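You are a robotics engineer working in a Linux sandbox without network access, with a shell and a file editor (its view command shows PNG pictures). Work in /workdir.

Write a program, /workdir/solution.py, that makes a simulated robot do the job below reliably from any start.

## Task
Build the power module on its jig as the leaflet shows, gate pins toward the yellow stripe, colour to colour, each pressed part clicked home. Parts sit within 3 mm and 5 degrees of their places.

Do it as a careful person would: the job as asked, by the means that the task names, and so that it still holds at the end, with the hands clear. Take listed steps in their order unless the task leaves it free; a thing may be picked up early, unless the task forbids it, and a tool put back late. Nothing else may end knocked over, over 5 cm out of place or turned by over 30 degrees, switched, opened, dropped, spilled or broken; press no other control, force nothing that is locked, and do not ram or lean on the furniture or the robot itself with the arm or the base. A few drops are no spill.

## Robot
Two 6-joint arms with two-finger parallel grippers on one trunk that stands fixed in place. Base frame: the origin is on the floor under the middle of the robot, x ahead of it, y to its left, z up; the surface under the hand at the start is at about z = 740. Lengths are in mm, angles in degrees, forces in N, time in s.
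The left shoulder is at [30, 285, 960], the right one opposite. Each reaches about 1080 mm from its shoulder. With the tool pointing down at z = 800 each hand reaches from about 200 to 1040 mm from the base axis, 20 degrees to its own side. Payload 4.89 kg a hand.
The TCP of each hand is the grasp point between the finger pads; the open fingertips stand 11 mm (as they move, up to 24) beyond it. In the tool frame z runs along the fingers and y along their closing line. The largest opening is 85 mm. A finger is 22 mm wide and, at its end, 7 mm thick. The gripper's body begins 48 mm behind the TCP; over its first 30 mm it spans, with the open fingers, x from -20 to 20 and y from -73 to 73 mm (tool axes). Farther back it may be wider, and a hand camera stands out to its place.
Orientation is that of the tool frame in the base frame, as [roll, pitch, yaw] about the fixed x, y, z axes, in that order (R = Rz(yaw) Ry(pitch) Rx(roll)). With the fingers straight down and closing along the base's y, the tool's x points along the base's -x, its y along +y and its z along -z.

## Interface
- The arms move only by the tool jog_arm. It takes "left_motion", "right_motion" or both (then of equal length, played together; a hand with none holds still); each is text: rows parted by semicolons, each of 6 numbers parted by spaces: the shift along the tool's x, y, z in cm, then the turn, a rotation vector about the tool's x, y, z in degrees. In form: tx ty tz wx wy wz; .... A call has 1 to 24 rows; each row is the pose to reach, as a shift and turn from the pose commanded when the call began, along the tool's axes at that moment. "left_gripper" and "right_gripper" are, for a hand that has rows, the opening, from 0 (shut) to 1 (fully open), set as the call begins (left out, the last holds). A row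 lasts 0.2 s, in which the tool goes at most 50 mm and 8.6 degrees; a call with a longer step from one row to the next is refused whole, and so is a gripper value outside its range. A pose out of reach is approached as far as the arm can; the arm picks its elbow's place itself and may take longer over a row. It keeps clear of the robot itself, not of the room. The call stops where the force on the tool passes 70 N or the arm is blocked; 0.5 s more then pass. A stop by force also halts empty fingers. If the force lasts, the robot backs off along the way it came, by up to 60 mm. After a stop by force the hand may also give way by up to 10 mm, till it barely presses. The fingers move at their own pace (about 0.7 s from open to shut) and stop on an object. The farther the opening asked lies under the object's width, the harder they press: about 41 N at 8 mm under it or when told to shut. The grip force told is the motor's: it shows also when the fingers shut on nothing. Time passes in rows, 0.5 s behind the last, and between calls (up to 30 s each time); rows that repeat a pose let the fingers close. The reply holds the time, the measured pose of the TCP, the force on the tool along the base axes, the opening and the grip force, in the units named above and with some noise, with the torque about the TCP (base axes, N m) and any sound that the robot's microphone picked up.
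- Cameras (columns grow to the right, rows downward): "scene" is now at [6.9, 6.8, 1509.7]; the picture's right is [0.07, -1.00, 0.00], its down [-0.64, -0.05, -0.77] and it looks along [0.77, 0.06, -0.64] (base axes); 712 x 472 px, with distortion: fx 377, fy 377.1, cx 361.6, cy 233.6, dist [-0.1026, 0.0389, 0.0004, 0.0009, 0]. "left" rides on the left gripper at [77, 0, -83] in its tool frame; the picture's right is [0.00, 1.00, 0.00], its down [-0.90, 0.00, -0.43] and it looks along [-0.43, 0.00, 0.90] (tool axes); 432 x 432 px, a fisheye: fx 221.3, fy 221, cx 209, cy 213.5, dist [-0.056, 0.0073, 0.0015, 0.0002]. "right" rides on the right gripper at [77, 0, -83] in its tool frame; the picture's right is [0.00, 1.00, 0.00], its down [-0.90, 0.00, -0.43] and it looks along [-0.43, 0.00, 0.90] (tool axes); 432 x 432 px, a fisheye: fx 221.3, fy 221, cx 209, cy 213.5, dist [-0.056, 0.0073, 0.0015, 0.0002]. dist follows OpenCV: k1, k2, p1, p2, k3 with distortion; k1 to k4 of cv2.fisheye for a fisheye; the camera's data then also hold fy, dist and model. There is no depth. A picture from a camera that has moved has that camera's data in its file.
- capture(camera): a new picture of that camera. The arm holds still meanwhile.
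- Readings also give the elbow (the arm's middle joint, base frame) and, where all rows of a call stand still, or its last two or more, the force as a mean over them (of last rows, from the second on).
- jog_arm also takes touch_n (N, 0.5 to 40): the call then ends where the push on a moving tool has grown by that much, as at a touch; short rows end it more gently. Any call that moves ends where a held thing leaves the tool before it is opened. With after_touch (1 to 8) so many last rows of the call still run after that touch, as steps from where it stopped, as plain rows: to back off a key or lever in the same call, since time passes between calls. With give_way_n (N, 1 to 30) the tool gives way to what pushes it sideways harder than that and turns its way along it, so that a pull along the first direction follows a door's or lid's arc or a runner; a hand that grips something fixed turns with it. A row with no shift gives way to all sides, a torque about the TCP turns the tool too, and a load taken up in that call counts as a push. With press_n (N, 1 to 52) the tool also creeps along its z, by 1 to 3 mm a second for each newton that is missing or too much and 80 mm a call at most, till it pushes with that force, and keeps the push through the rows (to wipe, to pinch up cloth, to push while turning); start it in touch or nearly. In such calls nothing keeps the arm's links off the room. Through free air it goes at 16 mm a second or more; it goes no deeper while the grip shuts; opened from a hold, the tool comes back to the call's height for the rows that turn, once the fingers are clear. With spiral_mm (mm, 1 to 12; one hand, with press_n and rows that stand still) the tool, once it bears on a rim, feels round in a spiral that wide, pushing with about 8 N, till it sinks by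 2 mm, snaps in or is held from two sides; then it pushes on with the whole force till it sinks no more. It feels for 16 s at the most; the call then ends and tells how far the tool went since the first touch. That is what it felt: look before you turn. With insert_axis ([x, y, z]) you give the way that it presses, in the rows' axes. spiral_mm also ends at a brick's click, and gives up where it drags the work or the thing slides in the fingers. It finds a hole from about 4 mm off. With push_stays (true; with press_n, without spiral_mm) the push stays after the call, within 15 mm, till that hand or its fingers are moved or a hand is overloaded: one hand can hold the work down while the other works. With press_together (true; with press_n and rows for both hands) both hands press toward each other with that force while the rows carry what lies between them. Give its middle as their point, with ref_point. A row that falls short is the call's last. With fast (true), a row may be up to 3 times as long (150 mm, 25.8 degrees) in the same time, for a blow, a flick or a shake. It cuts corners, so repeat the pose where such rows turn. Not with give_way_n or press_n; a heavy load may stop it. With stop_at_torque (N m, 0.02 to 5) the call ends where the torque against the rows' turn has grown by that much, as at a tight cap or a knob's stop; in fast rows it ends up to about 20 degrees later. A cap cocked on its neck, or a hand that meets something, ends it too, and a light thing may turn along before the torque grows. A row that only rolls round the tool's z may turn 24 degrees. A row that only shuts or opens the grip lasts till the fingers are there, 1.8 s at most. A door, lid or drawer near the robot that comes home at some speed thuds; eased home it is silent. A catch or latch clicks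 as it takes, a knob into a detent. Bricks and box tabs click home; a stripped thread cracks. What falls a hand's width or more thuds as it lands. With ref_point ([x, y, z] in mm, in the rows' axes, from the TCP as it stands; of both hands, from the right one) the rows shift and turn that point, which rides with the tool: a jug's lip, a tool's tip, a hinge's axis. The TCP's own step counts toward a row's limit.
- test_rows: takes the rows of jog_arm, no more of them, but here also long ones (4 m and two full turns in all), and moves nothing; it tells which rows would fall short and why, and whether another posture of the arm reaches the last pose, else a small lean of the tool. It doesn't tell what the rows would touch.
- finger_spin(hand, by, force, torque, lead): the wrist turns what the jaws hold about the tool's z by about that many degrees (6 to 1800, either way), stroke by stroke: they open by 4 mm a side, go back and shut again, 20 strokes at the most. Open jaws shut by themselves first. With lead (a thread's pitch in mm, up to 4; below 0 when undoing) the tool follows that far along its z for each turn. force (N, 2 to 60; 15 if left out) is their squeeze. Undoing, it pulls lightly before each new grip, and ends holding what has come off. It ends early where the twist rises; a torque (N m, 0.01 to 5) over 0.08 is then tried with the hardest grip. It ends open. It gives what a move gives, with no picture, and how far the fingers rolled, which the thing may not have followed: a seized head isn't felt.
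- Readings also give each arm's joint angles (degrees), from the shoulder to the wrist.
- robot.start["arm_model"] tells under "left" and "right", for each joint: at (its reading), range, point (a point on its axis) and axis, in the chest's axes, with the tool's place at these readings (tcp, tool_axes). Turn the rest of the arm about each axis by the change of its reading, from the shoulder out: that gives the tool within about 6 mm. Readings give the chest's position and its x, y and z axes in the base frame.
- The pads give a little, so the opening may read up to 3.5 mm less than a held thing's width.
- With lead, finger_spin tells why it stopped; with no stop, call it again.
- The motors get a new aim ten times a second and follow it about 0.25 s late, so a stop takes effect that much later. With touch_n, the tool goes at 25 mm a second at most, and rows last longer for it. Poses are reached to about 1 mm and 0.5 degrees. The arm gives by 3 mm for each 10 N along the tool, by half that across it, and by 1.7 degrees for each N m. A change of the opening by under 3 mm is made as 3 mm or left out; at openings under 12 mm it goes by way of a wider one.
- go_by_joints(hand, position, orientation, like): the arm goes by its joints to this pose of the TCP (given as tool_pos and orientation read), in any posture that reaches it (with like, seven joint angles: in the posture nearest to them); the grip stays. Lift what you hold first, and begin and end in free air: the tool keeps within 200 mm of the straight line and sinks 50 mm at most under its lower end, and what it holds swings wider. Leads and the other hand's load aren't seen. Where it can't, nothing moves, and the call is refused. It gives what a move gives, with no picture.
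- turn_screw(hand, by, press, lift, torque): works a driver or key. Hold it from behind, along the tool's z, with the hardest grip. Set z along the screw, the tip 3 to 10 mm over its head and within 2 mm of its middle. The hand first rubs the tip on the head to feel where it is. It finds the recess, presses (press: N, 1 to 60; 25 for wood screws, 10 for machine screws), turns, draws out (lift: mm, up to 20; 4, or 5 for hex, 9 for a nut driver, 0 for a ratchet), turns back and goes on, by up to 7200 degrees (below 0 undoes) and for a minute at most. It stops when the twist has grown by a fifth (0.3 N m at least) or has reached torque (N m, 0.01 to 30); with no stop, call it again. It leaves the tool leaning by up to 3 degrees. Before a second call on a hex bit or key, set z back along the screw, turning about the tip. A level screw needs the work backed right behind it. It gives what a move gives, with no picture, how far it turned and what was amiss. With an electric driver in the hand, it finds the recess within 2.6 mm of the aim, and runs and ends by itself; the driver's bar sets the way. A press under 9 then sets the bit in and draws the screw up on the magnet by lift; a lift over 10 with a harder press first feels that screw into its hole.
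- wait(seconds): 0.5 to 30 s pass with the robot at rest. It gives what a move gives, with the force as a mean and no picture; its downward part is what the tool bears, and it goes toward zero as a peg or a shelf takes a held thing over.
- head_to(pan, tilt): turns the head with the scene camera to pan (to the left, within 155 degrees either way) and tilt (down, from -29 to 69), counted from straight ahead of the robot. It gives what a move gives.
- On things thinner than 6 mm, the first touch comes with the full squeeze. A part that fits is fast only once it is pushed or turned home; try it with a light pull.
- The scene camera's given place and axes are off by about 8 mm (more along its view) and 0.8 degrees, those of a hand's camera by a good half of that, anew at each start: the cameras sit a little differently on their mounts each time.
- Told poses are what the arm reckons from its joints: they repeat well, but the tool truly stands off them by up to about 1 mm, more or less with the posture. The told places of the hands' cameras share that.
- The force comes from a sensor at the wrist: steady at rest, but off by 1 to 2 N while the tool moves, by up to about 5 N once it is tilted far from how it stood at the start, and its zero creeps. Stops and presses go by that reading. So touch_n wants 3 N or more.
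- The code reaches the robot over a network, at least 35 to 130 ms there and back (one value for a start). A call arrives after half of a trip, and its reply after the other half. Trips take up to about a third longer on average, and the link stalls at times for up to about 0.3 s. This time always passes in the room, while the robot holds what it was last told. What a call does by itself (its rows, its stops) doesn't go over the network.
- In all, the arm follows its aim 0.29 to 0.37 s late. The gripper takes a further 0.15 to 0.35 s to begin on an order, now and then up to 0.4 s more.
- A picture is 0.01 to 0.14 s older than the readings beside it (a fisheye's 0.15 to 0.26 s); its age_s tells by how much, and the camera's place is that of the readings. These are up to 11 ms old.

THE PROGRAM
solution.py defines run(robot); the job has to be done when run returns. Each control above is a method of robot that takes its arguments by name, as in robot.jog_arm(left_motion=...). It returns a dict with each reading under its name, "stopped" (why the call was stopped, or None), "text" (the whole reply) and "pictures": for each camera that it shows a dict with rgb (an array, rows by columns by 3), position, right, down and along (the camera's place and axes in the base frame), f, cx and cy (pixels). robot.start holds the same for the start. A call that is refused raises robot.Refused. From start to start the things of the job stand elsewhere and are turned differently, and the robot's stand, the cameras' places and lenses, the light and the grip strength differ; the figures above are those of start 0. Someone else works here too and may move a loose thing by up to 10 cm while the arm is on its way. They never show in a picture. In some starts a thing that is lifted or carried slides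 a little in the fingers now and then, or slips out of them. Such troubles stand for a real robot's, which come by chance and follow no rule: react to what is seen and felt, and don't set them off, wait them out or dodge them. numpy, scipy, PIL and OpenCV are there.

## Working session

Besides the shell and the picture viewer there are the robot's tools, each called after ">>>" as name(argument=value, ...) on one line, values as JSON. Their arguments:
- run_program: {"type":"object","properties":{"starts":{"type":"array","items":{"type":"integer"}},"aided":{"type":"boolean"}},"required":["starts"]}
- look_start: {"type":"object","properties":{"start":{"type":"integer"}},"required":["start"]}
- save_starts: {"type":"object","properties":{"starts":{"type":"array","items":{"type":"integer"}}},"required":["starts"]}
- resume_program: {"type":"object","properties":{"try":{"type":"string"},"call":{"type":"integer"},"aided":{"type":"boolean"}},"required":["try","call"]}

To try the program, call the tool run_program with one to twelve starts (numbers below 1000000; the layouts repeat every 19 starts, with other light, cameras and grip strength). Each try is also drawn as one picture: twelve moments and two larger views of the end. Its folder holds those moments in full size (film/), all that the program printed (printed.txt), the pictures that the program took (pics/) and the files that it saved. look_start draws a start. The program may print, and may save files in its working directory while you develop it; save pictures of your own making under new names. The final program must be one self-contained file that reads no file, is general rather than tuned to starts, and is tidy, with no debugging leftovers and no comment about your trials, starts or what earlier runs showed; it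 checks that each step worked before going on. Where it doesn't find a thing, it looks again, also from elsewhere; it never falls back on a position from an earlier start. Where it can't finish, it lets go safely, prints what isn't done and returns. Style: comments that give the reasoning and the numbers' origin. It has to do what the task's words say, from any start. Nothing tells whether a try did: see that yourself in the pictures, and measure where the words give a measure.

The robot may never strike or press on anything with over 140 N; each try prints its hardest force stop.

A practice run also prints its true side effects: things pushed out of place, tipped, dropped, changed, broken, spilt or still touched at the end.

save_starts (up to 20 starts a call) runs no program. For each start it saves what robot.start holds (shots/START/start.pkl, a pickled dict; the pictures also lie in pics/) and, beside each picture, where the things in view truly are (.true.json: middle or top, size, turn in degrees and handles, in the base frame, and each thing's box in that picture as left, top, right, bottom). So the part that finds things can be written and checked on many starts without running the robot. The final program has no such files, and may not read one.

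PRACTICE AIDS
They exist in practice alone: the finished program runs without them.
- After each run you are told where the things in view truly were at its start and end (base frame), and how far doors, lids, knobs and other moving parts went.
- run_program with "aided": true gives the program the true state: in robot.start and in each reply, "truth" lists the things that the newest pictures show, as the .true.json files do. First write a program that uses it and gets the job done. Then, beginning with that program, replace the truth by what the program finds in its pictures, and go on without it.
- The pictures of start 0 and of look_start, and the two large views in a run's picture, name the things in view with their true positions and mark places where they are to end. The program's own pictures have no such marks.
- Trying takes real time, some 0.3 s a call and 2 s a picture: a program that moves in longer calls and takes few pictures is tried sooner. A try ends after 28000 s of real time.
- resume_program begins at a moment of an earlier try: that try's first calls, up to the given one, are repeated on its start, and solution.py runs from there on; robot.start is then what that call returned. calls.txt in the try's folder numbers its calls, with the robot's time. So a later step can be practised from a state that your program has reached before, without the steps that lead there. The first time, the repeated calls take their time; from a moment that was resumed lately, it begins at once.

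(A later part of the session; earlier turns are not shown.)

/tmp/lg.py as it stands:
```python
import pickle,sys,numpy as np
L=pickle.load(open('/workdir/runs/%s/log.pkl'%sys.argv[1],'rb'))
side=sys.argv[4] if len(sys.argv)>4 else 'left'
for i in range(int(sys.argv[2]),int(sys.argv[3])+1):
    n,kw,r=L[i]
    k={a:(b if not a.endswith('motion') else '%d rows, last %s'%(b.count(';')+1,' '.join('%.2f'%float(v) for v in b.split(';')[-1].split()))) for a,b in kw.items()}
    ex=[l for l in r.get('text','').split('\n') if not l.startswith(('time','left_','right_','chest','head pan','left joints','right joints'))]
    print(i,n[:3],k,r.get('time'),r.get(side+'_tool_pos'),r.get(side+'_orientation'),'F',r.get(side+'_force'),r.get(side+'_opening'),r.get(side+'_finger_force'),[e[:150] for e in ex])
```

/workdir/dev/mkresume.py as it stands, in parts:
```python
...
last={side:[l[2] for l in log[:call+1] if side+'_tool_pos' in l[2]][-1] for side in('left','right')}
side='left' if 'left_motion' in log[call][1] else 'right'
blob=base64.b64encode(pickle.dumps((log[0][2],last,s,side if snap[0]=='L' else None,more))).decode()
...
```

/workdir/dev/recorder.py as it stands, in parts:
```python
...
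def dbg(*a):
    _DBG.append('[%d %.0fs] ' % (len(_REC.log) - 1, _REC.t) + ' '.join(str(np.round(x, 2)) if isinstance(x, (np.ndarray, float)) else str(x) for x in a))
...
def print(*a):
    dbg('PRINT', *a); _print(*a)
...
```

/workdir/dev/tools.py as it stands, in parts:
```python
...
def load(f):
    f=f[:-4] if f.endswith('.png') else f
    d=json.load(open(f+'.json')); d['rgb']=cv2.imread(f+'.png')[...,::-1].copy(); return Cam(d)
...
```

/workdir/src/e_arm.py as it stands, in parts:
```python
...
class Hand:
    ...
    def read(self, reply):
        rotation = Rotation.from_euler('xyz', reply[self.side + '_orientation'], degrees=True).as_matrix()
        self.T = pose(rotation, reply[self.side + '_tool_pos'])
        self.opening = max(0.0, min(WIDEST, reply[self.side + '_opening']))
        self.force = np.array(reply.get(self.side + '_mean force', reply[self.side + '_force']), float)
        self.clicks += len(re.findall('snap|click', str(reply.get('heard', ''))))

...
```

>>> run_program(starts=[23,26,27,29,30,32,33,35,37,39,41])

```text
start 23: the program ran to its end; ended at 1383 s after 722 calls; force stops 0; side effects: none; picture: runs/025_start23/film.png
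truly, at the start (base frame, mm): module baseplate middle [903.0, 242.0, 754.0], turned -96.0 degrees; case frame middle [776.0, 243.0, 749.0], turned -64.0 degrees; die substrate middle [654.0, 203.0, 758.0], turned 173.0 degrees; die substrate middle [739.0, 417.0, 758.0], turned 170.0 degrees; die substrate middle [682.0, -105.0, 758.0], turned -44.0 degrees; corner bushing middle [757.0, -134.0, 747.0], turned -12.0 degrees; corner bushing middle [656.0, 80.0, 747.0], turned 61.0 degrees; corner bushing middle [873.0, 119.0, 747.0], turned 84.0 degrees; gate pin header middle [770.0, -261.0, 743.0], turned 85.0 degrees; gate pin header middle [658.0, -470.0, 743.0], turned 27.0 degrees; gate pin header middle [744.0, -92.0, 743.0], turned 168.0 degrees; red supply terminal middle [842.0, -247.0, 759.0], turned -116.0 degrees; blue supply terminal middle [762.0, -301.0, 759.0], turned -76.0 degrees; module lid middle [937.0, -335.0, 755.0], turned -66.0 degrees; orange lug cover middle [931.0, -475.0, 745.0], turned 97.0 degrees; green lug cover middle [918.0, -104.0, 745.0], turned -176.0 degrees
truly, at the end (base frame, mm): case frame middle [821.0, -50.0, 770.0], turned -90.0 degrees; corner bushing middle [805.0, 38.0, 772.0], turned 119.0 degrees; corner bushing middle [805.0, -138.0, 772.0], turned 60.0 degrees; corner bushing middle [837.0, -138.0, 772.0], turned -21.0 degrees; gate pin header middle [798.0, -92.0, 782.0], turned 90.0 degrees; gate pin header middle [798.0, -8.0, 782.0], turned -90.0 degrees; gate pin header middle [798.0, -50.0, 782.0], turned -90.0 degrees; red supply terminal middle [825.0, 18.0, 788.0], turned 90.0 degrees; blue supply terminal middle [825.0, -118.0, 788.0], turned 90.0 degrees; module lid middle [827.0, -50.0, 782.0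], turned -90.0 degrees; orange lug cover middle [835.0, -8.0, 795.0], turned 90.0 degrees; green lug cover middle [835.0, -50.0, 795.0], turned -90.0 degrees; yellow lug cover middle [835.0, -92.0, 795.0], turned -90.0 degrees; shorting bar middle [798.0, -50.0, 794.0], turned 90.0 degrees
the fingers did not get hold of the header as they should
The module is built.

start 26: the program ran to its end; ended at 1310 s after 685 calls; force stops 0; side effects: none; picture: runs/025_start26/film.png
truly, at the start (base frame, mm): module baseplate middle [943.0, 335.0, 754.0], turned -92.0 degrees; case frame middle [780.0, 362.0, 749.0], turned 81.0 degrees; die substrate middle [647.0, 469.0, 758.0], turned -175.0 degrees; die substrate middle [941.0, 180.0, 758.0], turned -65.0 degrees; die substrate middle [915.0, 75.0, 758.0], turned -5.0 degrees; corner bushing middle [752.0, 185.0, 747.0], turned 68.0 degrees; corner bushing middle [699.0, -18.0, 747.0], turned 111.0 degrees; corner bushing middle [675.0, -229.0, 747.0], turned 35.0 degrees; gate pin header middle [856.0, -277.0, 743.0], turned 56.0 degrees; gate pin header middle [703.0, 103.0, 743.0], turned 129.0 degrees; gate pin header middle [851.0, -122.0, 743.0], turned -73.0 degrees; red supply terminal middle [694.0, -100.0, 759.0], turned -117.0 degrees; blue supply terminal middle [851.0, -199.0, 759.0], turned -126.0 degrees; module lid middle [957.0, -199.0, 755.0], turned -121.0 degrees; orange lug cover middle [894.0, -64.0, 745.0], turned -25.0 degrees; green lug cover middle [629.0, -352.0, 745.0], turned 113.0 degrees
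truly, at the end (base frame, mm): case frame middle [820.0, 49.0, 770.0], turned -90.0 degrees; corner bushing middle [836.0, -39.0, 772.0], turned 88.0 degrees; corner bushing middle [836.0, 137.0, 772.0], turned 128.0 degrees; corner bushing middle [804.0, 137.0, 772.0], turned 124.0 degrees; corner bushing middle [804.0, -39.0, 772.0], turned 21.0 degrees; gate pin header middle [797.0, 7.0, 782.0], turned -90.0 degrees; gate pin header middle [797.0, 91.0, 782.0], turned 90.0 degrees; gate pin header middle [797.0, 49.0, 782.0], turned -90.0 degrees; red supply terminal middle [825.0, 117.0, 788.0], turned 90.0 degrees; blue supply terminal middle [825.0, -19.0, 788.0], turned 89.0 degrees; module lid middle [826.0, 49.0, 782.0], turned -90.0 degrees; orange lug cover middle [835.0, 91.0, 795.0], turned -90.0 degrees; green lug cover middle [835.0, 49.0, 795.0], turned 90.0 degrees; yellow lug cover middle [835.0, 7.0, 795.0], turned -90.0 degrees; shorting bar middle [797.0, 49.0, 794.0], turned 90.0 degrees
The module is built.

start 27: the program ran to its end; ended at 1434 s after 753 calls; force stops 0; side effects: none; picture: runs/025_start27/film.png
truly, at the start (base frame, mm): module baseplate middle [915.0, 438.0, 754.0], turned -91.0 degrees; case frame middle [824.0, 410.0, 749.0], turned -93.0 degrees; die substrate middle [716.0, 568.0, 758.0], turned 134.0 degrees; die substrate middle [740.0, 488.0, 758.0], turned -48.0 degrees; die substrate middle [787.0, 219.0, 758.0], turned -7.0 degrees; corner bushing middle [715.0, 264.0, 747.0], turned 164.0 degrees; corner bushing middle [732.0, 138.0, 747.0], turned 166.0 degrees; corner bushing middle [879.0, -49.0, 747.0], turned 142.0 degrees; gate pin header middle [779.0, -110.0,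 743.0], turned 92.0 degrees; gate pin header middle [759.0, 15.0, 743.0], turned -60.0 degrees; gate pin header middle [832.0, -142.0, 743.0], turned 61.0 degrees; red supply terminal middle [823.0, -93.0, 759.0], turned -82.0 degrees; blue supply terminal middle [772.0, -162.0, 759.0], turned -65.0 degrees; module lid middle [907.0, -202.0, 755.0], turned -87.0 degrees; orange lug cover middle [726.0, -157.0, 745.0], turned 49.0 degrees; green lug cover middle [846.0, -247.0, 745.0], turned 159.0 degrees
truly, at the end (base frame, mm): case frame middle [871.0, 100.0, 770.0], turned -90.0 degrees; corner bushing middle [855.0, 12.0, 772.0], turned 88.0 degrees; corner bushing middle [887.0, 188.0, 772.0], turned -28.0 degrees; corner bushing middle [855.0, 188.0, 772.0], turned 5.0 degrees; corner bushing middle [887.0, 12.0, 772.0], turned 20.0 degrees; gate pin header middle [848.0, 58.0, 782.0], turned -90.0 degrees; gate pin header middle [848.0, 142.0, 782.0], turned -90.0 degrees; gate pin header middle [848.0, 100.0, 782.0], turned -90.0 degrees; red supply terminal middle [875.0, 168.0, 788.0], turned -90.0 degrees; blue supply terminal middle [875.0, 32.0, 788.0], turned -90.0 degrees; module lid middle [877.0, 100.0, 782.0], turned -90.0 degrees; orange lug cover middle [885.0, 142.0, 795.0], turned -90.0 degrees; green lug cover middle [885.0, 100.0, 795.0], turned -90.0 degrees; yellow lug cover middle [885.0, 58.0, 795.0], turned 90.0 degrees; shorting bar middle [848.0, 100.0, 794.0], turned -89.0 degrees
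the bushing slipped out of the fingers
the bushing has to be pushed into the open first
the bushing has to be pushed into the open first
the bushing has to be pushed into the open first
The module is built.

start 29: the program ran to its end; ended at 1479 s after 768 calls; force stops 0; side effects: none; picture: runs/025_start29/film.png
truly, at the start (base frame, mm): module baseplate middle [957.0, 349.0, 754.0], turned -97.0 degrees; case frame middle [858.0, 353.0, 749.0], turned -84.0 degrees; die substrate middle [687.0, 439.0, 758.0], turned 47.0 degrees; die substrate middle [698.0, 368.0, 758.0], turned -115.0 degrees; die substrate middle [740.0, 254.0, 758.0], turned 2.0 degrees; corner bushing middle [676.0, 256.0, 747.0], turned 178.0 degrees; corner bushing middle [751.0, 102.0, 747.0], turned 49.0 degrees; corner bushing middle [798.0, 105.0, 747.0], turned 36.0 degrees; corner bushing middle [831.0, -290.0, 747.0], turned 33.0 degrees; gate pin header middle [948.0, -419.0, 743.0], turned 169.0 degrees; gate pin header middle [786.0, 9.0, 743.0], turned 62.0 degrees; red supply terminal middle [940.0, -95.0, 759.0], turned -78.0 degrees; blue supply terminal middle [879.0, -162.0, 759.0], turned -112.0 degrees; module lid middle [1007.0, -254.0, 755.0], turned -101.0 degrees; orange lug cover middle [936.0, -166.0, 745.0], turned -20.0 degrees; green lug cover middle [699.0, -254.0, 745.0], turned 117.0 degrees
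truly, at the end (base frame, mm): case frame middle [871.0, 50.0, 770.0], turned -90.0 degrees; corner bushing middle [887.0, 138.0, 772.0], turned -29.0 degrees; corner bushing middle [855.0, 138.0, 772.0], turned 174.0 degrees; corner bushing middle [887.0, -38.0, 772.0], turned 67.0 degrees; corner bushing middle [855.0, -38.0, 772.0], turned -161.0 degrees; gate pin header middle [848.0, 8.0, 782.0], turned -90.0 degrees; gate pin header middle [848.0, 92.0, 782.0], turned -90.0 degrees; gate pin header middle [848.0, 50.0, 782.0], turned -90.0 degrees; red supply terminal middle [875.0, 118.0, 788.0], turned 90.0 degrees; blue supply terminal middle [875.0, -18.0, 788.0], turned 90.0 degrees; module lid middle [877.0, 50.0, 782.0], turned -90.0 degrees; orange lug cover middle [885.0, 92.0, 795.0], turned -89.0 degrees; green lug cover middle [885.0, 50.0, 795.0], turned -89.0 degrees; yellow lug cover middle [885.0, 8.0, 795.0], turned -89.0 degrees; shorting bar middle [848.0, 50.0, 794.0], turned -90.0 degrees
the frame does not lie as it seemed to
the lid does not lie as it seemed to
The module is built.

start 30: the program ran to its end; ended at 1282 s after 674 calls; force stops 0; side effects: none; picture: runs/025_start30/film.png
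truly, at the start (base frame, mm): module baseplate middle [902.0, 272.0, 754.0], turned -106.0 degrees; case frame middle [785.0, 228.0, 749.0], turned -89.0 degrees; die substrate middle [682.0, 82.0, 758.0], turned 39.0 degrees; die substrate middle [686.0, 251.0, 758.0], turned 142.0 degrees; die substrate middle [879.0, 456.0, 758.0], turned 78.0 degrees; corner bushing middle [737.0, -59.0, 747.0], turned 153.0 degrees; corner bushing middle [928.0, -129.0, 747.0], turned 171.0 degrees; corner bushing middle [744.0, -10.0, 747.0], turned -47.0 degrees; corner bushing middle [840.0, -302.0, 747.0], turned -95.0 degrees; gate pin header middle [817.0, -233.0, 743.0], turned -143.0 degrees; gate pin header middle [682.0, -403.0, 743.0], turned -22.0 degrees; gate pin header middle [769.0, -247.0, 743.0], turned -39.0 degrees; red supply terminal middle [736.0, -120.0, 759.0], turned -90.0 degrees; blue supply terminal middle [762.0, -184.0, 759.0], turned -89.0 degrees; module lid middle [907.0, -295.0, 755.0], turned -107.0 degrees; orange lug cover middle [990.0, -249.0, 745.0], turned 2.0 degrees
truly, at the end (base frame, mm): module baseplate middle [820.0, 0.0, 760.0], turned 90.0 degrees; case frame middle [821.0, 0.0, 770.0], turned -90.0 degrees; corner bushing middle [837.0, -88.0, 772.0], turned 145.0 degrees; corner bushing middle [805.0, 88.0, 772.0], turned 156.0 degrees; corner bushing middle [837.0, 88.0, 772.0], turned 115.0 degrees; corner bushing middle [805.0, -88.0, 772.0], turned 173.0 degrees; gate pin header middle [798.0, -42.0, 782.0], turned -90.0 degrees; gate pin header middle [798.0, 0.0, 782.0], turned -90.0 degrees; gate pin header middle [798.0, 42.0, 782.0], turned -90.0 degrees; red supply terminal middle [825.0, 68.0, 788.0],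 turned -90.0 degrees; blue supply terminal middle [825.0, -68.0, 788.0], turned 90.0 degrees; module lid middle [827.0, 0.0, 782.0], turned -90.0 degrees; orange lug cover middle [835.0, 42.0, 795.0], turned 91.0 degrees; green lug cover middle [835.0, 0.0, 795.0], turned -90.0 degrees; yellow lug cover middle [835.0, -42.0, 795.0], turned -90.0 degrees; shorting bar middle [798.0, 0.0, 794.0], turned 90.0 degrees
the bushing slipped out of the fingers
The module is built.

start 32: the program ran to its end; ended at 1427 s after 739 calls; force stops 0; side effects: none; picture: runs/025_start32/film.png
truly, at the start (base frame, mm): module baseplate middle [918.0, 299.0, 754.0], turned -99.0 degrees; case frame middle [818.0, 365.0, 749.0], turned -94.0 degrees; die substrate middle [733.0, 125.0, 758.0], turned -85.0 degrees; die substrate middle [715.0, 202.0, 758.0], turned -105.0 degrees; die substrate middle [695.0, 365.0, 758.0], turned 167.0 degrees; corner bushing middle [729.0, 46.0, 747.0], turned 62.0 degrees; gate pin header middle [977.0, -88.0, 743.0], turned 35.0 degrees; gate pin header middle [782.0, -92.0, 743.0], turned -49.0 degrees; gate pin header middle [861.0, -102.0, 743.0], turned 33.0 degrees; red supply terminal middle [710.0, -168.0, 759.0], turned -54.0 degrees; blue supply terminal middle [750.0, -160.0, 759.0], turned -64.0 degrees; module lid middle [867.0, -232.0, 755.0], turned -50.0 degrees; orange lug cover middle [659.0, -1.0, 745.0], turned 107.0 degrees; green lug cover middle [963.0, -2.0, 745.0], turned 57.0 degrees; yellow lug cover middle [748.0, -215.0, 745.0], turned 65.0 degrees; shorting bar middle [818.0, -365.0, 746.0], turned 5.0 degrees
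truly, at the end (base frame, mm): case frame middle [820.0, 50.0, 770.0], turned -90.0 degrees; corner bushing middle [837.0, 138.0, 772.0], turned -178.0 degrees; corner bushing middle [836.0, -38.0, 772.0], turned -115.0 degrees; corner bushing middle [805.0, 138.0, 772.0], turned 36.0 degrees; corner bushing middle [804.0, -38.0, 772.0], turned 30.0 degrees; gate pin header middle [797.0, 50.0, 782.0], turned -90.0 degrees; gate pin header middle [798.0, 92.0, 782.0], turned -90.0 degrees; gate pin header middle [797.0, 8.0, 782.0], turned -90.0 degrees; red supply terminal middle [825.0, 118.0, 788.0], turned 90.0 degrees; blue supply terminal middle [825.0, -18.0, 788.0], turned 90.0 degrees; module lid middle [826.0, 50.0, 782.0], turned -90.0 degrees; orange lug cover middle [835.0, 92.0, 795.0], turned -90.0 degrees; green lug cover middle [835.0, 50.0, 795.0], turned -90.0 degrees; yellow lug cover middle [835.0, 8.0, 795.0], turned -90.0 degrees; shorting bar middle [797.0, 50.0, 794.0], turned -90.0 degrees
the bushing does not lie as it seemed to
The module is built.

start 33: the program ran to its end; ended at 1220 s after 666 calls; force stops 0; side effects: none; picture: runs/025_start33/film.png
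truly, at the start (base frame, mm): module baseplate middle [917.0, 386.0, 754.0], turned -76.0 degrees; case frame middle [794.0, 334.0, 749.0], turned -88.0 degrees; die substrate middle [697.0, 235.0, 758.0], turned 86.0 degrees; die substrate middle [692.0, 312.0, 758.0], turned 32.0 degrees; die substrate middle [727.0, -17.0, 758.0], turned 123.0 degrees; corner bushing middle [653.0, 183.0, 747.0], turned -162.0 degrees; corner bushing middle [933.0, 171.0, 747.0], turned -38.0 degrees; corner bushing middle [739.0, 145.0, 747.0], turned 61.0 degrees; corner bushing middle [665.0, 94.0, 747.0], turned -111.0 degrees; gate pin header middle [766.0, -448.0, 743.0], turned 109.0 degrees; gate pin header middle [835.0, -358.0, 743.0], turned 59.0 degrees; gate pin header middle [863.0, -213.0, 743.0], turned -87.0 degrees; red supply terminal middle [751.0, -166.0, 759.0], turned -126.0 degrees; blue supply terminal middle [867.0, -248.0, 759.0], turned -120.0 degrees; module lid middle [939.0, -233.0, 755.0], turned -89.0 degrees; orange lug cover middle [961.0, -140.0, 745.0], turned 79.0 degrees
truly, at the end (base frame, mm): case frame middle [820.0, 50.0, 770.0], turned -90.0 degrees; corner bushing middle [804.0, 138.0, 772.0], turned 35.0 degrees; corner bushing middle [804.0, -38.0, 772.0], turned 55.0 degrees; corner bushing middle [836.0, -38.0, 772.0], turned 64.0 degrees; corner bushing middle [836.0, 138.0, 772.0], turned -31.0 degrees; gate pin header middle [797.0, 92.0, 782.0], turned 90.0 degrees; gate pin header middle [797.0, 8.0, 782.0], turned -90.0 degrees; gate pin header middle [797.0, 50.0, 782.0], turned -90.0 degrees; red supply terminal middle [825.0, 118.0, 788.0], turned 90.0 degrees; blue supply terminal middle [825.0, -18.0, 788.0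], turned 90.0 degrees; module lid middle [826.0, 50.0, 782.0], turned -90.0 degrees; orange lug cover middle [835.0, 92.0, 795.0], turned -90.0 degrees; green lug cover middle [835.0, 50.0, 795.0], turned 90.0 degrees; yellow lug cover middle [835.0, 8.0, 795.0], turned -90.0 degrees; shorting bar middle [797.0, 50.0, 794.0], turned -90.0 degrees
The module is built.

start 35: the program ran to its end; ended at 1629 s after 837 calls; force stops 0; side effects: none; picture: runs/025_start35/film.png
truly, at the start (base frame, mm): module baseplate middle [922.0, 350.0, 754.0], turned -77.0 degrees; case frame middle [811.0, 402.0, 749.0], turned 90.0 degrees; die substrate middle [657.0, 424.0, 758.0], turned -173.0 degrees; die substrate middle [729.0, 604.0, 758.0], turned 17.0 degrees; die substrate middle [715.0, 325.0, 758.0], turned 36.0 degrees; corner bushing middle [903.0, 67.0, 747.0], turned 14.0 degrees; corner bushing middle [680.0, -27.0, 747.0], turned -118.0 degrees; corner bushing middle [690.0, 266.0, 747.0], turned 79.0 degrees; gate pin header middle [771.0, -195.0, 743.0], turned 155.0 degrees; gate pin header middle [946.0, -4.0, 743.0], turned -77.0 degrees; gate pin header middle [894.0, -255.0, 743.0], turned 69.0 degrees; red supply terminal middle [658.0, 31.0, 759.0], turned -99.0 degrees; blue supply terminal middle [738.0, -60.0, 759.0], turned -74.0 degrees; module lid middle [924.0, -128.0, 755.0], turned -94.0 degrees; orange lug cover middle [925.0, 130.0, 745.0], turned 47.0 degrees; green lug cover middle [708.0, -344.0, 745.0], turned -62.0 degrees
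truly, at the end (base frame, mm): case frame middle [821.0, 150.0, 770.0], turned -90.0 degrees; corner bushing middle [805.0, 62.0, 772.0], turned -14.0 degrees; corner bushing middle [805.0, 238.0, 772.0], turned 162.0 degrees; corner bushing middle [837.0, 62.0, 772.0], turned 38.0 degrees; corner bushing middle [837.0, 238.0, 772.0], turned 155.0 degrees; gate pin header middle [798.0, 192.0, 782.0], turned 90.0 degrees; gate pin header middle [798.0, 150.0, 782.0], turned -90.0 degrees; gate pin header middle [798.0, 108.0, 782.0], turned 90.0 degrees; red supply terminal middle [825.0, 218.0, 788.0], turned 90.0 degrees; blue supply terminal middle [825.0, 82.0, 788.0], turned 90.0 degrees; module lid middle [827.0, 150.0, 782.0], turned -90.0 degrees; orange lug cover middle [835.0, 192.0, 795.0], turned 90.0 degrees; green lug cover middle [835.0, 150.0, 795.0], turned -90.0 degrees; yellow lug cover middle [835.0, 108.0, 795.0], turned -90.0 degrees; shorting bar middle [798.0, 150.0, 794.0], turned -90.0 degrees
the bushing slipped out of the fingers
the header slipped out of the fingers
the lid slipped out of the fingers
the lid does not lie as it seemed to
the green cover slipped out of the fingers
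the shorting bar slipped out of the fingers
The module is built.

start 37: the program ran to its end; ended at 1357 s after 707 calls; force stops 0; side effects: none; picture: runs/025_start37/film.png
truly, at the start (base frame, mm): module baseplate middle [982.0, 323.0, 754.0], turned -80.0 degrees; case frame middle [884.0, 387.0, 749.0], turned -88.0 degrees; die substrate middle [822.0, 226.0, 758.0], turned 166.0 degrees; die substrate middle [731.0, 198.0, 758.0], turned 140.0 degrees; die substrate middle [728.0, 275.0, 758.0], turned -126.0 degrees; corner bushing middle [811.0, 415.0, 747.0], turned 12.0 degrees; corner bushing middle [944.0, -61.0, 747.0], turned -172.0 degrees; corner bushing middle [712.0, 32.0, 747.0], turned 126.0 degrees; corner bushing middle [778.0, 85.0, 747.0], turned -110.0 degrees; gate pin header middle [736.0, 104.0, 743.0], turned -51.0 degrees; gate pin header middle [810.0, -236.0, 743.0], turned 177.0 degrees; gate pin header middle [767.0, -222.0, 743.0], turned 93.0 degrees; red supply terminal middle [724.0, -100.0, 759.0], turned -54.0 degrees; blue supply terminal middle [825.0, -79.0, 759.0], turned -70.0 degrees; module lid middle [894.0, -188.0, 755.0], turned -84.0 degrees; orange lug cover middle [799.0, -292.0, 745.0], turned -71.0 degrees
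truly, at the end (base frame, mm): case frame middle [870.0, 50.0, 770.0], turned -90.0 degrees; corner bushing middle [854.0, 138.0, 772.0], turned 174.0 degrees; corner bushing middle [886.0, -38.0, 772.0], turned -40.0 degrees; corner bushing middle [886.0, 138.0, 772.0], turned 125.0 degrees; corner bushing middle [854.0, -38.0, 772.0], turned 66.0 degrees; gate pin header middle [847.0, 50.0, 782.0], turned -90.0 degrees; gate pin header middle [847.0, 92.0, 782.0], turned 90.0 degrees; gate pin header middle [847.0, 8.0, 782.0], turned 90.0 degrees; red supply terminal middle [875.0, 118.0, 788.0], turned 90.0 degrees; blue supply terminal middle [875.0, -18.0, 788.0], turned -90.0 degrees; module lid middle [876.0, 50.0, 782.0], turned -91.0 degrees; orange lug cover middle [885.0, 92.0, 795.0], turned -90.0 degrees; green lug cover middle [885.0, 50.0, 795.0], turned -90.0 degrees; yellow lug cover middle [885.0, 8.0, 795.0], turned 90.0 degrees; shorting bar middle [847.0, 50.0, 794.0], turned -90.0 degrees
the bushing slipped out of the fingers
the bushing slipped out of the fingers
no way was found to take the lid
The module is built.

start 39: the program ran to its end; ended at 1336 s after 709 calls; force stops 0; side effects: none; picture: runs/025_start39/film.png
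truly, at the start (base frame, mm): module baseplate middle [917.0, 311.0, 754.0], turned -88.0 degrees; case frame middle [750.0, 203.0, 749.0], turned 17.0 degrees; die substrate middle [727.0, 382.0, 758.0], turned -105.0 degrees; die substrate middle [659.0, 38.0, 758.0], turned -171.0 degrees; die substrate middle [806.0, 343.0, 758.0], turned 29.0 degrees; corner bushing middle [887.0, 117.0, 747.0], turned -163.0 degrees; corner bushing middle [960.0, 107.0, 747.0], turned 72.0 degrees; corner bushing middle [733.0, -104.0, 747.0], turned 78.0 degrees; corner bushing middle [707.0, 102.0, 747.0], turned -56.0 degrees; gate pin header middle [868.0, -224.0, 743.0], turned 13.0 degrees; gate pin header middle [689.0, -251.0, 743.0], turned 149.0 degrees; gate pin header middle [685.0, -144.0, 743.0], turned 42.0 degrees; red supply terminal middle [635.0, -101.0, 759.0], turned -104.0 degrees; blue supply terminal middle [858.0, -180.0, 759.0], turned -115.0 degrees; module lid middle [871.0, -328.0, 755.0], turned -91.0 degrees; orange lug cover middle [758.0, -153.0, 745.0], turned 6.0 degrees
truly, at the end (base frame, mm): module baseplate middle [820.0, 0.0, 760.0], turned 90.0 degrees; case frame middle [820.0, -1.0, 770.0], turned -90.0 degrees; die substrate middle [825.0, 0.0, 781.0], turned -90.0 degrees; die substrate middle [825.0, -42.0, 781.0], turned -90.0 degrees; die substrate middle [824.0, 41.0, 781.0], turned -90.0 degrees; corner bushing middle [804.0, 87.0, 772.0], turned -31.0 degrees; corner bushing middle [804.0, -89.0, 772.0], turned 165.0 degrees; corner bushing middle [836.0, -89.0, 772.0], turned 64.0 degrees; corner bushing middle [836.0, 87.0, 772.0], turned 120.0 degrees; gate pin header middle [797.0, -43.0, 782.0], turned -90.0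 degrees; gate pin header middle [797.0, -1.0, 782.0], turned -90.0 degrees; gate pin header middle [797.0, 41.0, 782.0], turned -90.0 degrees; red supply terminal middle [825.0, 67.0, 788.0], turned 90.0 degrees; blue supply terminal middle [825.0, -69.0, 788.0], turned -90.0 degrees; module lid middle [826.0, -1.0, 782.0], turned -90.0 degrees; orange lug cover middle [835.0, 41.0, 795.0], turned 90.0 degrees
the bushing slipped out of the fingers
the orange cover slipped out of the fingers
The module is built.

start 41: the program ran to its end; ended at 1428 s after 748 calls; force stops 0; side effects: none; picture: runs/025_start41/film.png
truly, at the start (base frame, mm): module baseplate middle [917.0, 354.0, 754.0], turned -89.0 degrees; case frame middle [728.0, 331.0, 749.0], turned 101.0 degrees; die substrate middle [938.0, 144.0, 758.0], turned -152.0 degrees; die substrate middle [649.0, 489.0, 758.0], turned 151.0 degrees; die substrate middle [735.0, 180.0, 758.0], turned 1.0 degrees; corner bushing middle [824.0, 266.0, 747.0], turned -93.0 degrees; corner bushing middle [904.0, -61.0, 747.0], turned 123.0 degrees; corner bushing middle [723.0, -124.0, 747.0], turned -98.0 degrees; corner bushing middle [624.0, 215.0, 747.0], turned 168.0 degrees; gate pin header middle [947.0, 27.0, 743.0], turned 150.0 degrees; gate pin header middle [789.0, -120.0, 743.0], turned 128.0 degrees; gate pin header middle [964.0, -62.0, 743.0], turned 175.0 degrees; red supply terminal middle [861.0, -119.0, 759.0], turned -128.0 degrees; blue supply terminal middle [887.0, -150.0, 759.0], turned -92.0 degrees; module lid middle [943.0, -193.0, 755.0], turned -97.0 degrees; orange lug cover middle [664.0, -215.0, 745.0], turned 66.0 degrees
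truly, at the end (base frame, mm): case frame middle [821.0, 50.0, 770.0], turned -90.0 degrees; corner bushing middle [805.0, -38.0, 772.0], turned 5.0 degrees; corner bushing middle [837.0, -38.0, 772.0], turned 1.0 degrees; corner bushing middle [837.0, 138.0, 772.0], turned 87.0 degrees; corner bushing middle [805.0, 138.0, 772.0], turned -29.0 degrees; gate pin header middle [798.0, 92.0, 782.0], turned -90.0 degrees; gate pin header middle [798.0, 50.0, 782.0], turned -90.0 degrees; gate pin header middle [798.0, 8.0, 782.0], turned -90.0 degrees; red supply terminal middle [825.0, 118.0, 788.0], turned 91.0 degrees; blue supply terminal middle [825.0, -18.0, 788.0], turned -91.0 degrees; module lid middle [827.0, 50.0, 782.0], turned -90.0 degrees; orange lug cover middle [835.0, 92.0, 795.0], turned -90.0 degrees; green lug cover middle [835.0, 50.0, 795.0], turned -90.0 degrees; yellow lug cover middle [835.0, 8.0, 795.0], turned -90.0 degrees; shorting bar middle [798.0, 50.0, 794.0], turned -90.0 degrees
the fingers did not get hold of the header as they should
The module is built.
```

```bash
cd /workdir; for d in runs/025*; do echo -n "$(basename $d):$(grep -c 'heard snap' $d/dbg.txt) "; done; echo; grep -h heard runs/025*/dbg.txt | cut -d' ' -f3- | sort | uniq -c; ctx(){ grep -v -e '  rival' -e dropped -e stray runs/$1/dbg.txt | grep -B$3 -A$4 -e "$2" | cut -d' ' -f1,3- | sed 's/  */ /g' | cut -c1-140; }; ctx 025_start23 'did not get' 5 5; echo; ctx 025_start41 'did not get' 5 5; echo; ctx 025_start37 'no way' 3 12; echo; ctx 025_start29 'does not lie' 4 4
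```

```text
025_start23:14 025_start26:14 025_start27:14 025_start29:14 025_start30:14 025_start32:14 025_start33:14 025_start35:15 025_start37:14 025_start39:14 025_start41:14 
      1 heard pop
    155 heard snap
      1 heard thud
[401 found header 1.57 [ 658.07 -470.01 743.5 ]
[401 plan header stops 1 right w 18.0 lean 45.0 45.0 to [ 712. -328. 740.] merit 0.98 21
[403 hover fit True [1.2] 1.35 [ 658.17 -470.28 743.5 ]
[405 at grasp [-0.79 0.05 -0.49] [-0.31 0.1 0.09]
[406 opening 0.0 18.0
[408 PRINT the fingers did not get hold of the header as they should
[415 survey 11 3 [ 658.17 -470.28 743.5 ] 45
[415 located header [0.19 0.18 0.18 0.18 0.18 0.17] [ 551.22 -369.57 743.5 ] [0. 1. 0.]
[417 found header 1.25 [ 624.08 -529.2 743.5 ]
[417 plan header stops 1 right w 18.0 lean 52.5 37.5 to [ 712. -328. 740.] merit 0.95 21
[419 found header 1.52 [ 624. -529.24 743.5 ]

[510 found header 1.66 [963.38 -61.65 743.5 ]
[510 plan header stops 2 right w 26.0 lean 22.5 22.5 to [ 771.26 -142.5 743.5 ] merit 1.87 110
[513 hover fit True [1.33] 1.75 [963.07 -61.8 743.5 ]
[515 at grasp [-0.08 0.35 -0.54] [-0.15 0. -0.13]
[516 opening 20.1 26.0
[518 PRINT the fingers did not get hold of the header as they should
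[525 survey 11 3 [963.07 -61.8 743.5 ] 45
[525 located header [1.19 1.19 1.18 1.18 1.18 1.18] [963.36 -59.6 743.5 ] [0. 1. 0.]
[525 -> 1.19 False [963.36 -59.6 743.5 ] 174.29
[525 plan header stops 2 right w 18.0 lean 37.5 37.5 to [ 771.26 -142.5 743.5 ] merit 0.73 110
[528 at grasp [ 0.01 -0.31 -0.2 ] [-0.07 0. -0.16]

[515 heard snap
[515 press 30 True -0.48 [-6.65 -3.11 23.86] lean 0 9.0 clicks 1
[516 ===== 14 lid
[517 PRINT no way was found to take the lid
[523 survey 2 3 [ 893.96 -187.64 755. ] 45
[523 located lid [1.29 1.29 1.29 1.29 1.29 1.29] [ 893.73 -187.67 755. ] [0. 0. 1.]
[523 -> 1.29 False [ 893.73 -187.67 755. ] -83.43
[523 plan lid stops 1 right w 47.0 lean 0.0 0.0 to [ 748. -160. 740.] merit 0.25 18
[529 at grasp [ 0. -0.08 -0.25] [0.2 0.1 0.17]
[534 set down 2.8 [0.7 0.6 0.9]
[536 plan lid stops 0 left w 47.0 lean 0.0 0.0 to [875.67 50.79 779. ] merit -0.19 2
[539 found lid 1.61 [ 748.57 -160.89 743. ]
[539 plan lid stops 0 left w 47.0 lean 0.0 0.0 to [875.67 50.79 779. ] merit -0.19 2
[541 hover fit True [1.41] 1.85 [ 748.43 -161.03 743. ]
[543 at grasp [-0.43 -0.42 -0.15] [-0.1 0. -0.29]
[548 in hand 0.76 [-0.72 0.08 0.99] [ 2.36 -0.17 0.25]

[79 plan frame stops 0 left w 59.0 lean 0.0 0.0 to [870.17 50.69 761. ] merit 2.22 2
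[81 found frame 1.61 [858.13 354.27 749. ]
[81 plan frame stops 0 left w 59.0 lean 0.0 0.0 to [870.17 50.69 761. ] merit 2.22 2
[84 hover fit True [0.62 0.47] -0.26 [858.13 354.27 749. ]
[84 PRINT the frame does not lie as it seemed to
[93 survey 0 3 [858.13 354.27 749. ] 45
[93 located frame [1.33 1.33 1.33 1.33 1.33 1.33] [881.27 295.66 749. ] [0. 0. 1.]
[93 -> 1.33 False [881.27 295.66 749. ] -83.56
[93 plan frame stops 0 left w 59.0 lean 0.0 0.0 to [870.17 50.69 761. ] merit -0.0 2
--
[574 plan lid stops 1 right w 47.0 lean 30.0 30.0 to [ 748. -148. 740.] merit -1.21 42
[578 found lid 1.56 [1007.34 -254.84 755. ]
[578 plan lid stops 1 right w 47.0 lean 30.0 30.0 to [ 748. -148. 740.] merit -1.27 42
[580 hover fit True [1.02] 0.54 [1007.37 -254.6 755. ]
[580 PRINT the lid does not lie as it seemed to
[587 survey 2 3 [1007.37 -254.6 755. ] 45
[587 located lid [1.23 1.23 1.23 1.23 1.23 1.23] [1007.4 -254.76 755. ] [0. 0. 1.]
[587 -> 1.23 False [1007.4 -254.76 755. ] -100.82
[587 plan lid stops 1 right w 47.0 lean 30.0 30.0 to [ 748. -148. 740.] merit -1.29 42
```

View /workdir/runs/025_start35/film.png

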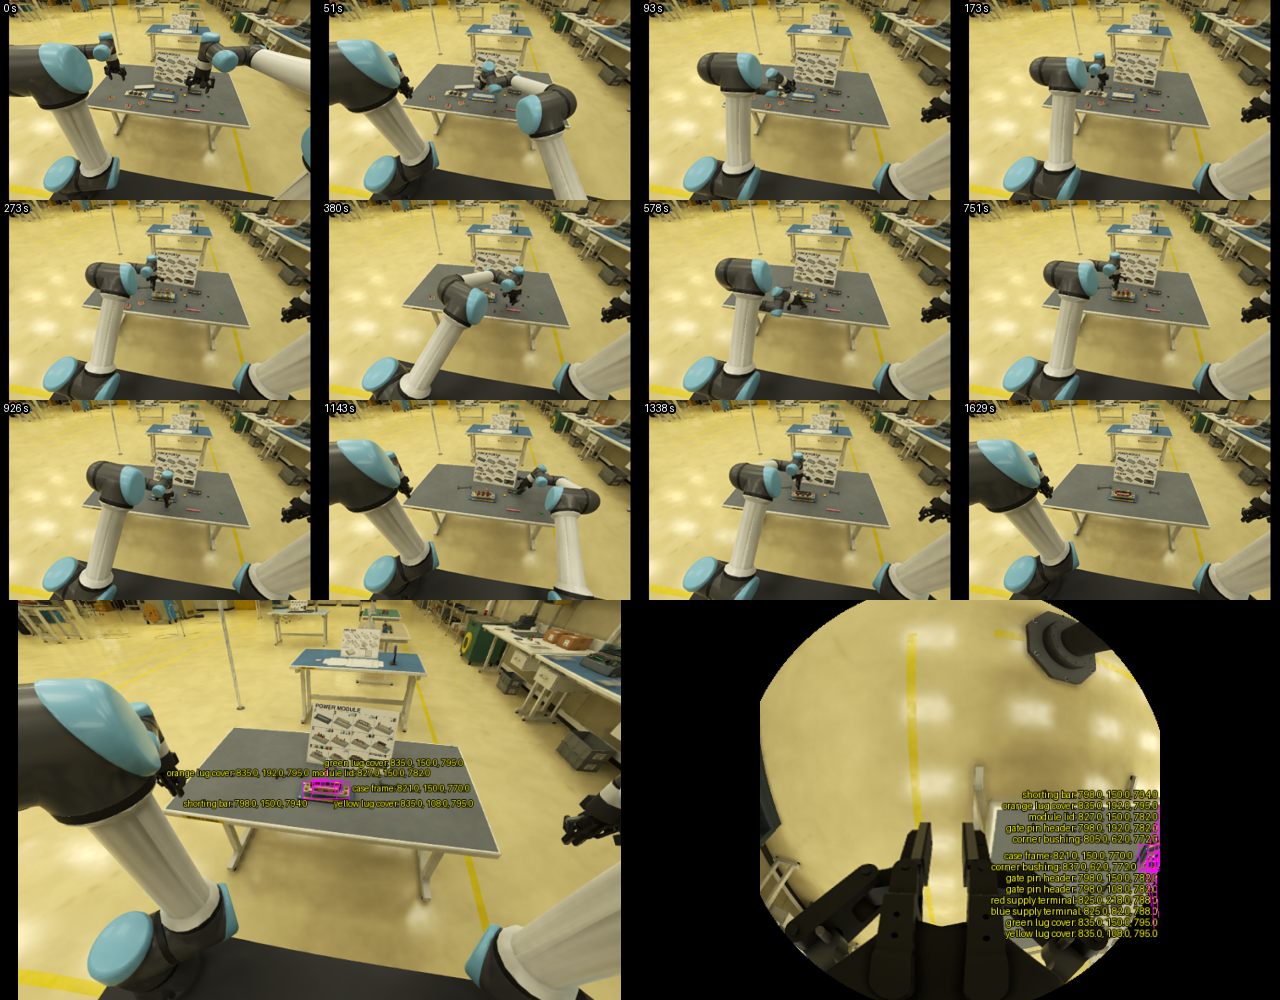

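```bash
cd /workdir; cat > dev/ctx.sh <<'E'
#!/bin/bash
grep -v -e '  rival' -e dropped -e stray /workdir/runs/$1/dbg.txt | grep -B$3 -A$4 -e "$2" | cut -d' ' -f1,3- | sed 's/  */ /g' | cut -c2-140
E
chmod +x dev/ctx.sh; dev/ctx.sh 025_start35 'pop' 9 6; grep thud runs/025*/dbg.txt; python3 /tmp/lg.py 025_start23 402 408 right | cut -c1-230; dev/ctx.sh 025_start27 'bushing slipped' 2 32
```

```text
563 tracked 0.91
563 plan header stops 0 left w 7.0 lean 0.0 0.0 to [797.28 108.45 769. ] merit 1.78 2
565 hover fit True [1.21] 1.53 [772.15 -39.66 753. ]
567 at grasp [ 0.12 -0.1 0.25] [-0.2 -0.1 -0.05]
572 module 0.96 [ 0.32 -0.31 0. ] 0.04
574 feel [ 0.39 -0.25 8.6 ] F [-0.7 0.1 0.6] o 7.2
575 spiral [ 1.07 -1.43 0.9 ] F [-1.51 0.67 6.75] o 6.8
581 heard snap
581 press 30 True -9.58 [-2.58 2.13 18.91] lean 0 9.0 clicks 1
582 heard pop
583 heard snap
584 press 50 False -3.48 [-0.5 0.3 -0.1] lean 0 9.0 clicks 2
588 press 50 True -0.48 [-8.79 3.52 36.65] lean 0 9.0 clicks 2
589 ===== 14 lid
590 plan lid stops 1 right w 47.0 lean 30.0 30.0 to [736. 380. 740.] merit -0.6 29
593 found lid 1.63 [ 924.43 -127.41 755. ]
runs/025_start35/dbg.txt:[727 1413s] heard thud
402 jog {'right_motion': '10 rows, last 8.70 -0.67 1.54 -10.47 -44.22 -25.41', 'right_gripper': np.float64(0.3176470588235294)} 778.1 [664.5, -482.0, 813.7] [179.7, 44.9, -63.4] F [1.4, 1.3, -1.9] 26.7 0.1 []
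403 cap {'camera': 'right'} None None None F None None None ['taken']
404 jog {'touch_n': 3.5, 'right_motion': '9 rows, last 2.51 0.00 2.50 -0.22 -0.03 -0.32'} 780.8 [664.0, -481.9, 778.3] [179.7, 44.9, -62.9] F [1.7, 0.9, -1.8] 26.7 0.0 []
405 jog {'touch_n': 3.5, 'right_motion': '6 rows, last 0.86 -0.01 0.86 0.07 -0.03 -0.03'} 782.7 [664.0, -481.7, 766.6] [179.6, 44.9, -62.9] F [1.7, 0.6, -1.6] 26.7 0.1 []
406 jog {'right_motion': '1 rows, last 0.00 0.00 0.00 0.00 0.00 0.00', 'right_gripper': 0.0} 784.0 [664.0, -481.8, 766.6] [179.6, 44.9, -62.9] F [1.7, 0.7, -1.5] 0.0 25.1 []
407 jog {'right_motion': '1 rows, last 0.00 0.00 0.00 0.00 0.00 0.00', 'right_gripper': np.float64(0.3176470588235294)} 785.4 [664.0, -481.8, 766.6] [179.6, 44.9, -62.9] F [1.8, 0.6, -1.5] 26.7 0.0 []
408 jog {'right_motion': '1 rows, last -1.06 -0.00 -1.06 -0.00 -0.00 -0.00'} 786.3 [664.1, -482.0, 781.0] [179.7, 44.9, -62.9] F [1.5, 0.7, -2.1] 26.7 0.1 []
211 hover fit True [1.17] 1.75 [878.49 -49.6 746.9 ]
213 at grasp [0.39 0.12 0.58] [0.08 0. 0.13]
216 PRINT the bushing slipped out of the fingers
219 found bushing 1.43 [832.24 -36.42 749.05]
219 plan push right [832.24 -36.42 749.05] [-54.09 -14.49 0. ] 30.0
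221 found red terminal 1.62 [823.24 -93.99 759. ]
221 found bushing 1.65 [832.62 -36.29 749.05]
221 plan push right [832.62 -36.29 749.05] [-54.09 -14.49 0. ] 30.0
225 PRINT the bushing has to be pushed into the open first
232 survey 10 3 [778.68 -50.71 749.05] 45
232 located bushing [1.28 1.23 1.23 1.22 1.22 1.22] [784.58 -46.75 747.77] [ 0.03 -0.02 -1. ]
232 -> 1.28 True [784.58 -46.75 747.77] 121.61
232 plan push left [784.58 -46.75 747.77] [-56. 0. 0.] 0.0
237 PRINT the bushing has to be pushed into the open first
245 survey 10 3 [729.4 -46.5 747.77] 45
245 located bushing [1.28 1.28 1.28 1.28 1.27 1.27] [735.65 -46.8 748.06] [ 0.01 -0.02 -1. ]
245 -> 1.28 True [735.65 -46.8 748.06] 114.18
245 plan push left [735.65 -46.8 748.06] [-27.71 16. 0. ] 0.0
250 PRINT the bushing has to be pushed into the open first
258 survey 10 3 [708.02 -30.45 748.06] 45
258 located bushing [0.43 0.42 0.41 0.4 0.39 0.37] [644.65 -47.63 746.9 ] [0. 1. 0.]
260 found bushing 1.42 [714.48 -32.35 749.05]
260 plan bushing stops 2 right w 13.8 lean 45.0 45.0 to [736. -43. 746.9] merit 2.45 135
262 found bushing 1.48 [714.43 -32.56 749.05]
262 plan bushing stops 2 right w 13.8 lean 45.0 45.0 to [736. -43. 746.9] merit 2.44 135
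264 hover fit True [1.08 0.97] 1.49 [714.64 -33.14 749.05]
266 at grasp [ 0.12 -0.09 0. ] [0.12 0.2 0.28]
272 set down 5.4 [2.6 0.6 2.4]
274 plan bushing stops 1 right w 13.8 lean 45.0 45.0 to [736. -52. 740.05] merit 2.01 22
276 found bushing 1.46 [733.62 -53.63 746.9 ]
276 plan bushing stops 1 right w 13.8 lean 45.0 45.0 to [736. -52. 740.05] merit 2.01 22
278 hover fit True [1.23] 1.8 [733.65 -54.44 746.9 ]
280 at grasp [-0.09 0.09 -0.03] [-0.17 -0.2 0.17]
286 set down -0.82 [-1.8 1. 2.5]
288 plan bushing stops 0 left w 13.8 lean 7.5 7.5 to [886.03 11.99 763. ] merit 1.58 2
```

```bash
cd /workdir; python3 /tmp/lg.py 025_start35 574 589 left | sed 's/left_motion//; s/stopped in row.*//' | cut -c1-210; python3 - <<'P'
import pickle,glob,numpy as np,re
for d in sorted(glob.glob('runs/025*')):
    L=pickle.load(open(d+'/log.pkl','rb')); t=open(d+'/dbg.txt').read()
    b={int(m[2]):int(m[1]) for m in re.finditer(r'\[(\d+) \d+s\] ===== (\d+)',t)}
    out=[]
    for n in (11,12,13):
        s=pickle.load(open(d+'/snap%d.pkl'%(n+1),'rb')); P=s['module'][-1][1][:3,3]
        for i in range(b[n],b[n+1]):
            k,kw,r=L[i]
            if kw.get('press_n')==30:
                side='left' if 'left_motion' in kw else 'right'
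                p0=np.array(L[i-1][2][side+'_tool_pos'])-P; p1=np.array(r[side+'_tool_pos'])-P
                out.append('%s %.1f>%.1f Fx%.0f'%(side[0],p0[0],p1[0],r[side+'_force'][0]))
    print(d[-7:],' | '.join(out))
P
```

```text
574 jog {'touch_n': 3.5, '': '17 rows, last 0.01 0.00 2.30 -0.07 0.00 0.02'} 1093.9 [797.5, 107.8, 813.1] [-179.8, -0.1, 89.9] F [-0.7, 0.1, 0.6] 7.2 38.1 ["
575 jog {'press_n': 9, 'spiral_mm': 3, '': '3 rows, last 0.00 0.00 0.00 0.00 0.00 0.00'} 1102.1 [795.7, 107.0, 805.4] [179.2, -0.3, 90.6] F [1.4, 0.6, 0.9] 6.8 38.9 ['the left tool went since the first touch: [
576 jog {'': '1 rows, last 0.00 0.00 0.00 0.00 0.00 0.00', 'left_gripper': 0.16470588235294117} 1103.5 [795.7, 107.1, 805.4] [179.2, -0.3, 90.6] F [-0.4, 0.5, -0.6] 14.0 0.1 []
577 jog {'': '1 rows, last 0.02 0.05 -3.46 0.00 -0.00 -0.00'} 1104.6 [795.3, 107.3, 839.7] [179.2, -0.3, 90.6] F [-0.4, 0.3, -1.1] 14.0 0.0 []
578 jog {'': '15 rows, last 0.08 1.46 0.02 0.86 0.39 -89.23', 'left_gripper': 0.0} 1108.4 [810.3, 108.7, 840.1] [-179.9, 0.0, 179.7] F [-1.1, 0.2, -0.1] 0.0 31.6 []
579 jog {'': '2 rows, last 0.01 -0.02 1.61 -0.03 -0.00 -0.04'} 1109.6 [810.4, 108.4, 824.4] [-179.9, 0.0, 179.7] F [-0.6, 0.2, 0.0] 0.0 31.5 []
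580 jog {'touch_n': 3.5, '': '10 rows, last 0.01 -0.01 1.62 -0.03 -0.00 -0.04'} 1112.1 [810.4, 108.3, 813.1] [-179.9, 0.0, 179.7] F [-0.3, 0.1, 0.6] 0.0 29.0 ["
581 jog {'press_n': 30, '': '8 rows, last 0.00 0.00 0.00 0.00 0.00 0.00'} 1114.5 [811.2, 108.4, 802.3] [-179.9, 0.0, 179.7] F [-5.6, 3.5, 29.8] 0.0 28.8 ['heard: snap']
582 jog {'': '1 rows, last 0.00 -0.01 -3.00 -0.00 -0.00 0.00'} 1115.5 [809.9, 108.2, 816.4] [-179.9, 0.0, 179.7] F [-0.1, 0.5, -0.6] 0.0 31.3 ['heard: pop']
583 jog {'': '2 rows, last -0.10 -0.01 -0.75 -0.10 -0.00 -0.13'} 1116.7 [810.9, 107.7, 824.4] [-179.9, 0.0, -179.8] F [-0.7, 0.3, -0.8] 0.0 31.6 ['heard: snap']
584 jog {'touch_n': 3.5, '': '10 rows, last -0.00 0.01 1.62 -0.03 0.00 0.12'} 1119.5 [811.2, 107.7, 808.4] [-179.9, 0.0, -179.8] F [-0.5, 0.3, -0.1] 0.0 31.4 []
585 jog {'': '1 rows, last -0.00 -0.00 -3.00 0.00 -0.00 -0.00'} 1120.5 [811.1, 107.6, 838.3] [-179.9, 0.1, -179.8] F [-0.4, 0.2, -0.6] 0.0 31.3 []
586 jog {'': '2 rows, last 0.17 0.03 1.43 -0.06 0.03 0.20'} 1121.7 [809.2, 108.2, 823.8] [179.7, -0.1, 179.9] F [-0.4, 0.1, -0.1] 0.0 31.3 []
587 jog {'touch_n': 3.5, '': '9 rows, last -0.01 -0.01 1.60 0.10 -0.03 0.02'} 1124.1 [809.4, 108.3, 812.0] [179.8, -0.1, 179.9] F [-0.5, 0.1, 0.9] 0.0 28.8 ["
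588 jog {'press_n': 50, '': '8 rows, last 0.00 0.00 0.00 0.00 0.00 0.00'} 1126.5 [809.7, 108.1, 811.4] [179.7, -0.4, 179.8] F [-12.3, 4.7, 51.4] 0.0 28.9 []
589 jog {'': '1 rows, last 0.02 0.02 -3.00 0.00 -0.00 0.00'} 1127.5 [809.0, 107.8, 814.3] [179.8, -0.1, 179.9] F [-0.4, 0.4, -0.9] 0.0 30.8 []
start23 r 12.5>12.8 Fx-6 | l -11.9>-12.2 Fx-7 | r -12.2>-12.2 Fx-10
start26 l -12.2>-12.1 Fx-10 | l -12.2>-11.8 Fx-7 | r -11.9>-12.3 Fx-9
start27 l -12.8>-12.8 Fx-9 | l 12.4>13.0 Fx-3
start29 l -12.3>-11.7 Fx-6 | l -12.3>-12.5 Fx-9
start30 r -12.1>-12.3 Fx-10 | r 12.7>13.6 Fx-4 | r -12.3>-11.8 Fx-7
start32 l -12.0>-12.2 Fx-10 | r -12.0>-11.9 Fx-8 | r -12.1>-12.3 Fx-7
start33 r -12.6>-12.4 Fx-10 | r 12.8>13.5 Fx-3 | r -12.9>-12.9 Fx-11
start35 l -11.9>-11.9 Fx-10 | l -12.2>-12.4 Fx-11 | l 12.8>13.6 Fx-6
start37 l -12.6>-12.7 Fx-8 | l -12.5>-12.6 Fx-8 | r -12.5>-12.5 Fx-9
start39 r -12.5>-12.5 Fx-8 | r -12.3>-12.2 Fx-9
start41 l -12.1>-12.2 Fx-9 | r -13.1>-12.5 Fx-9
```

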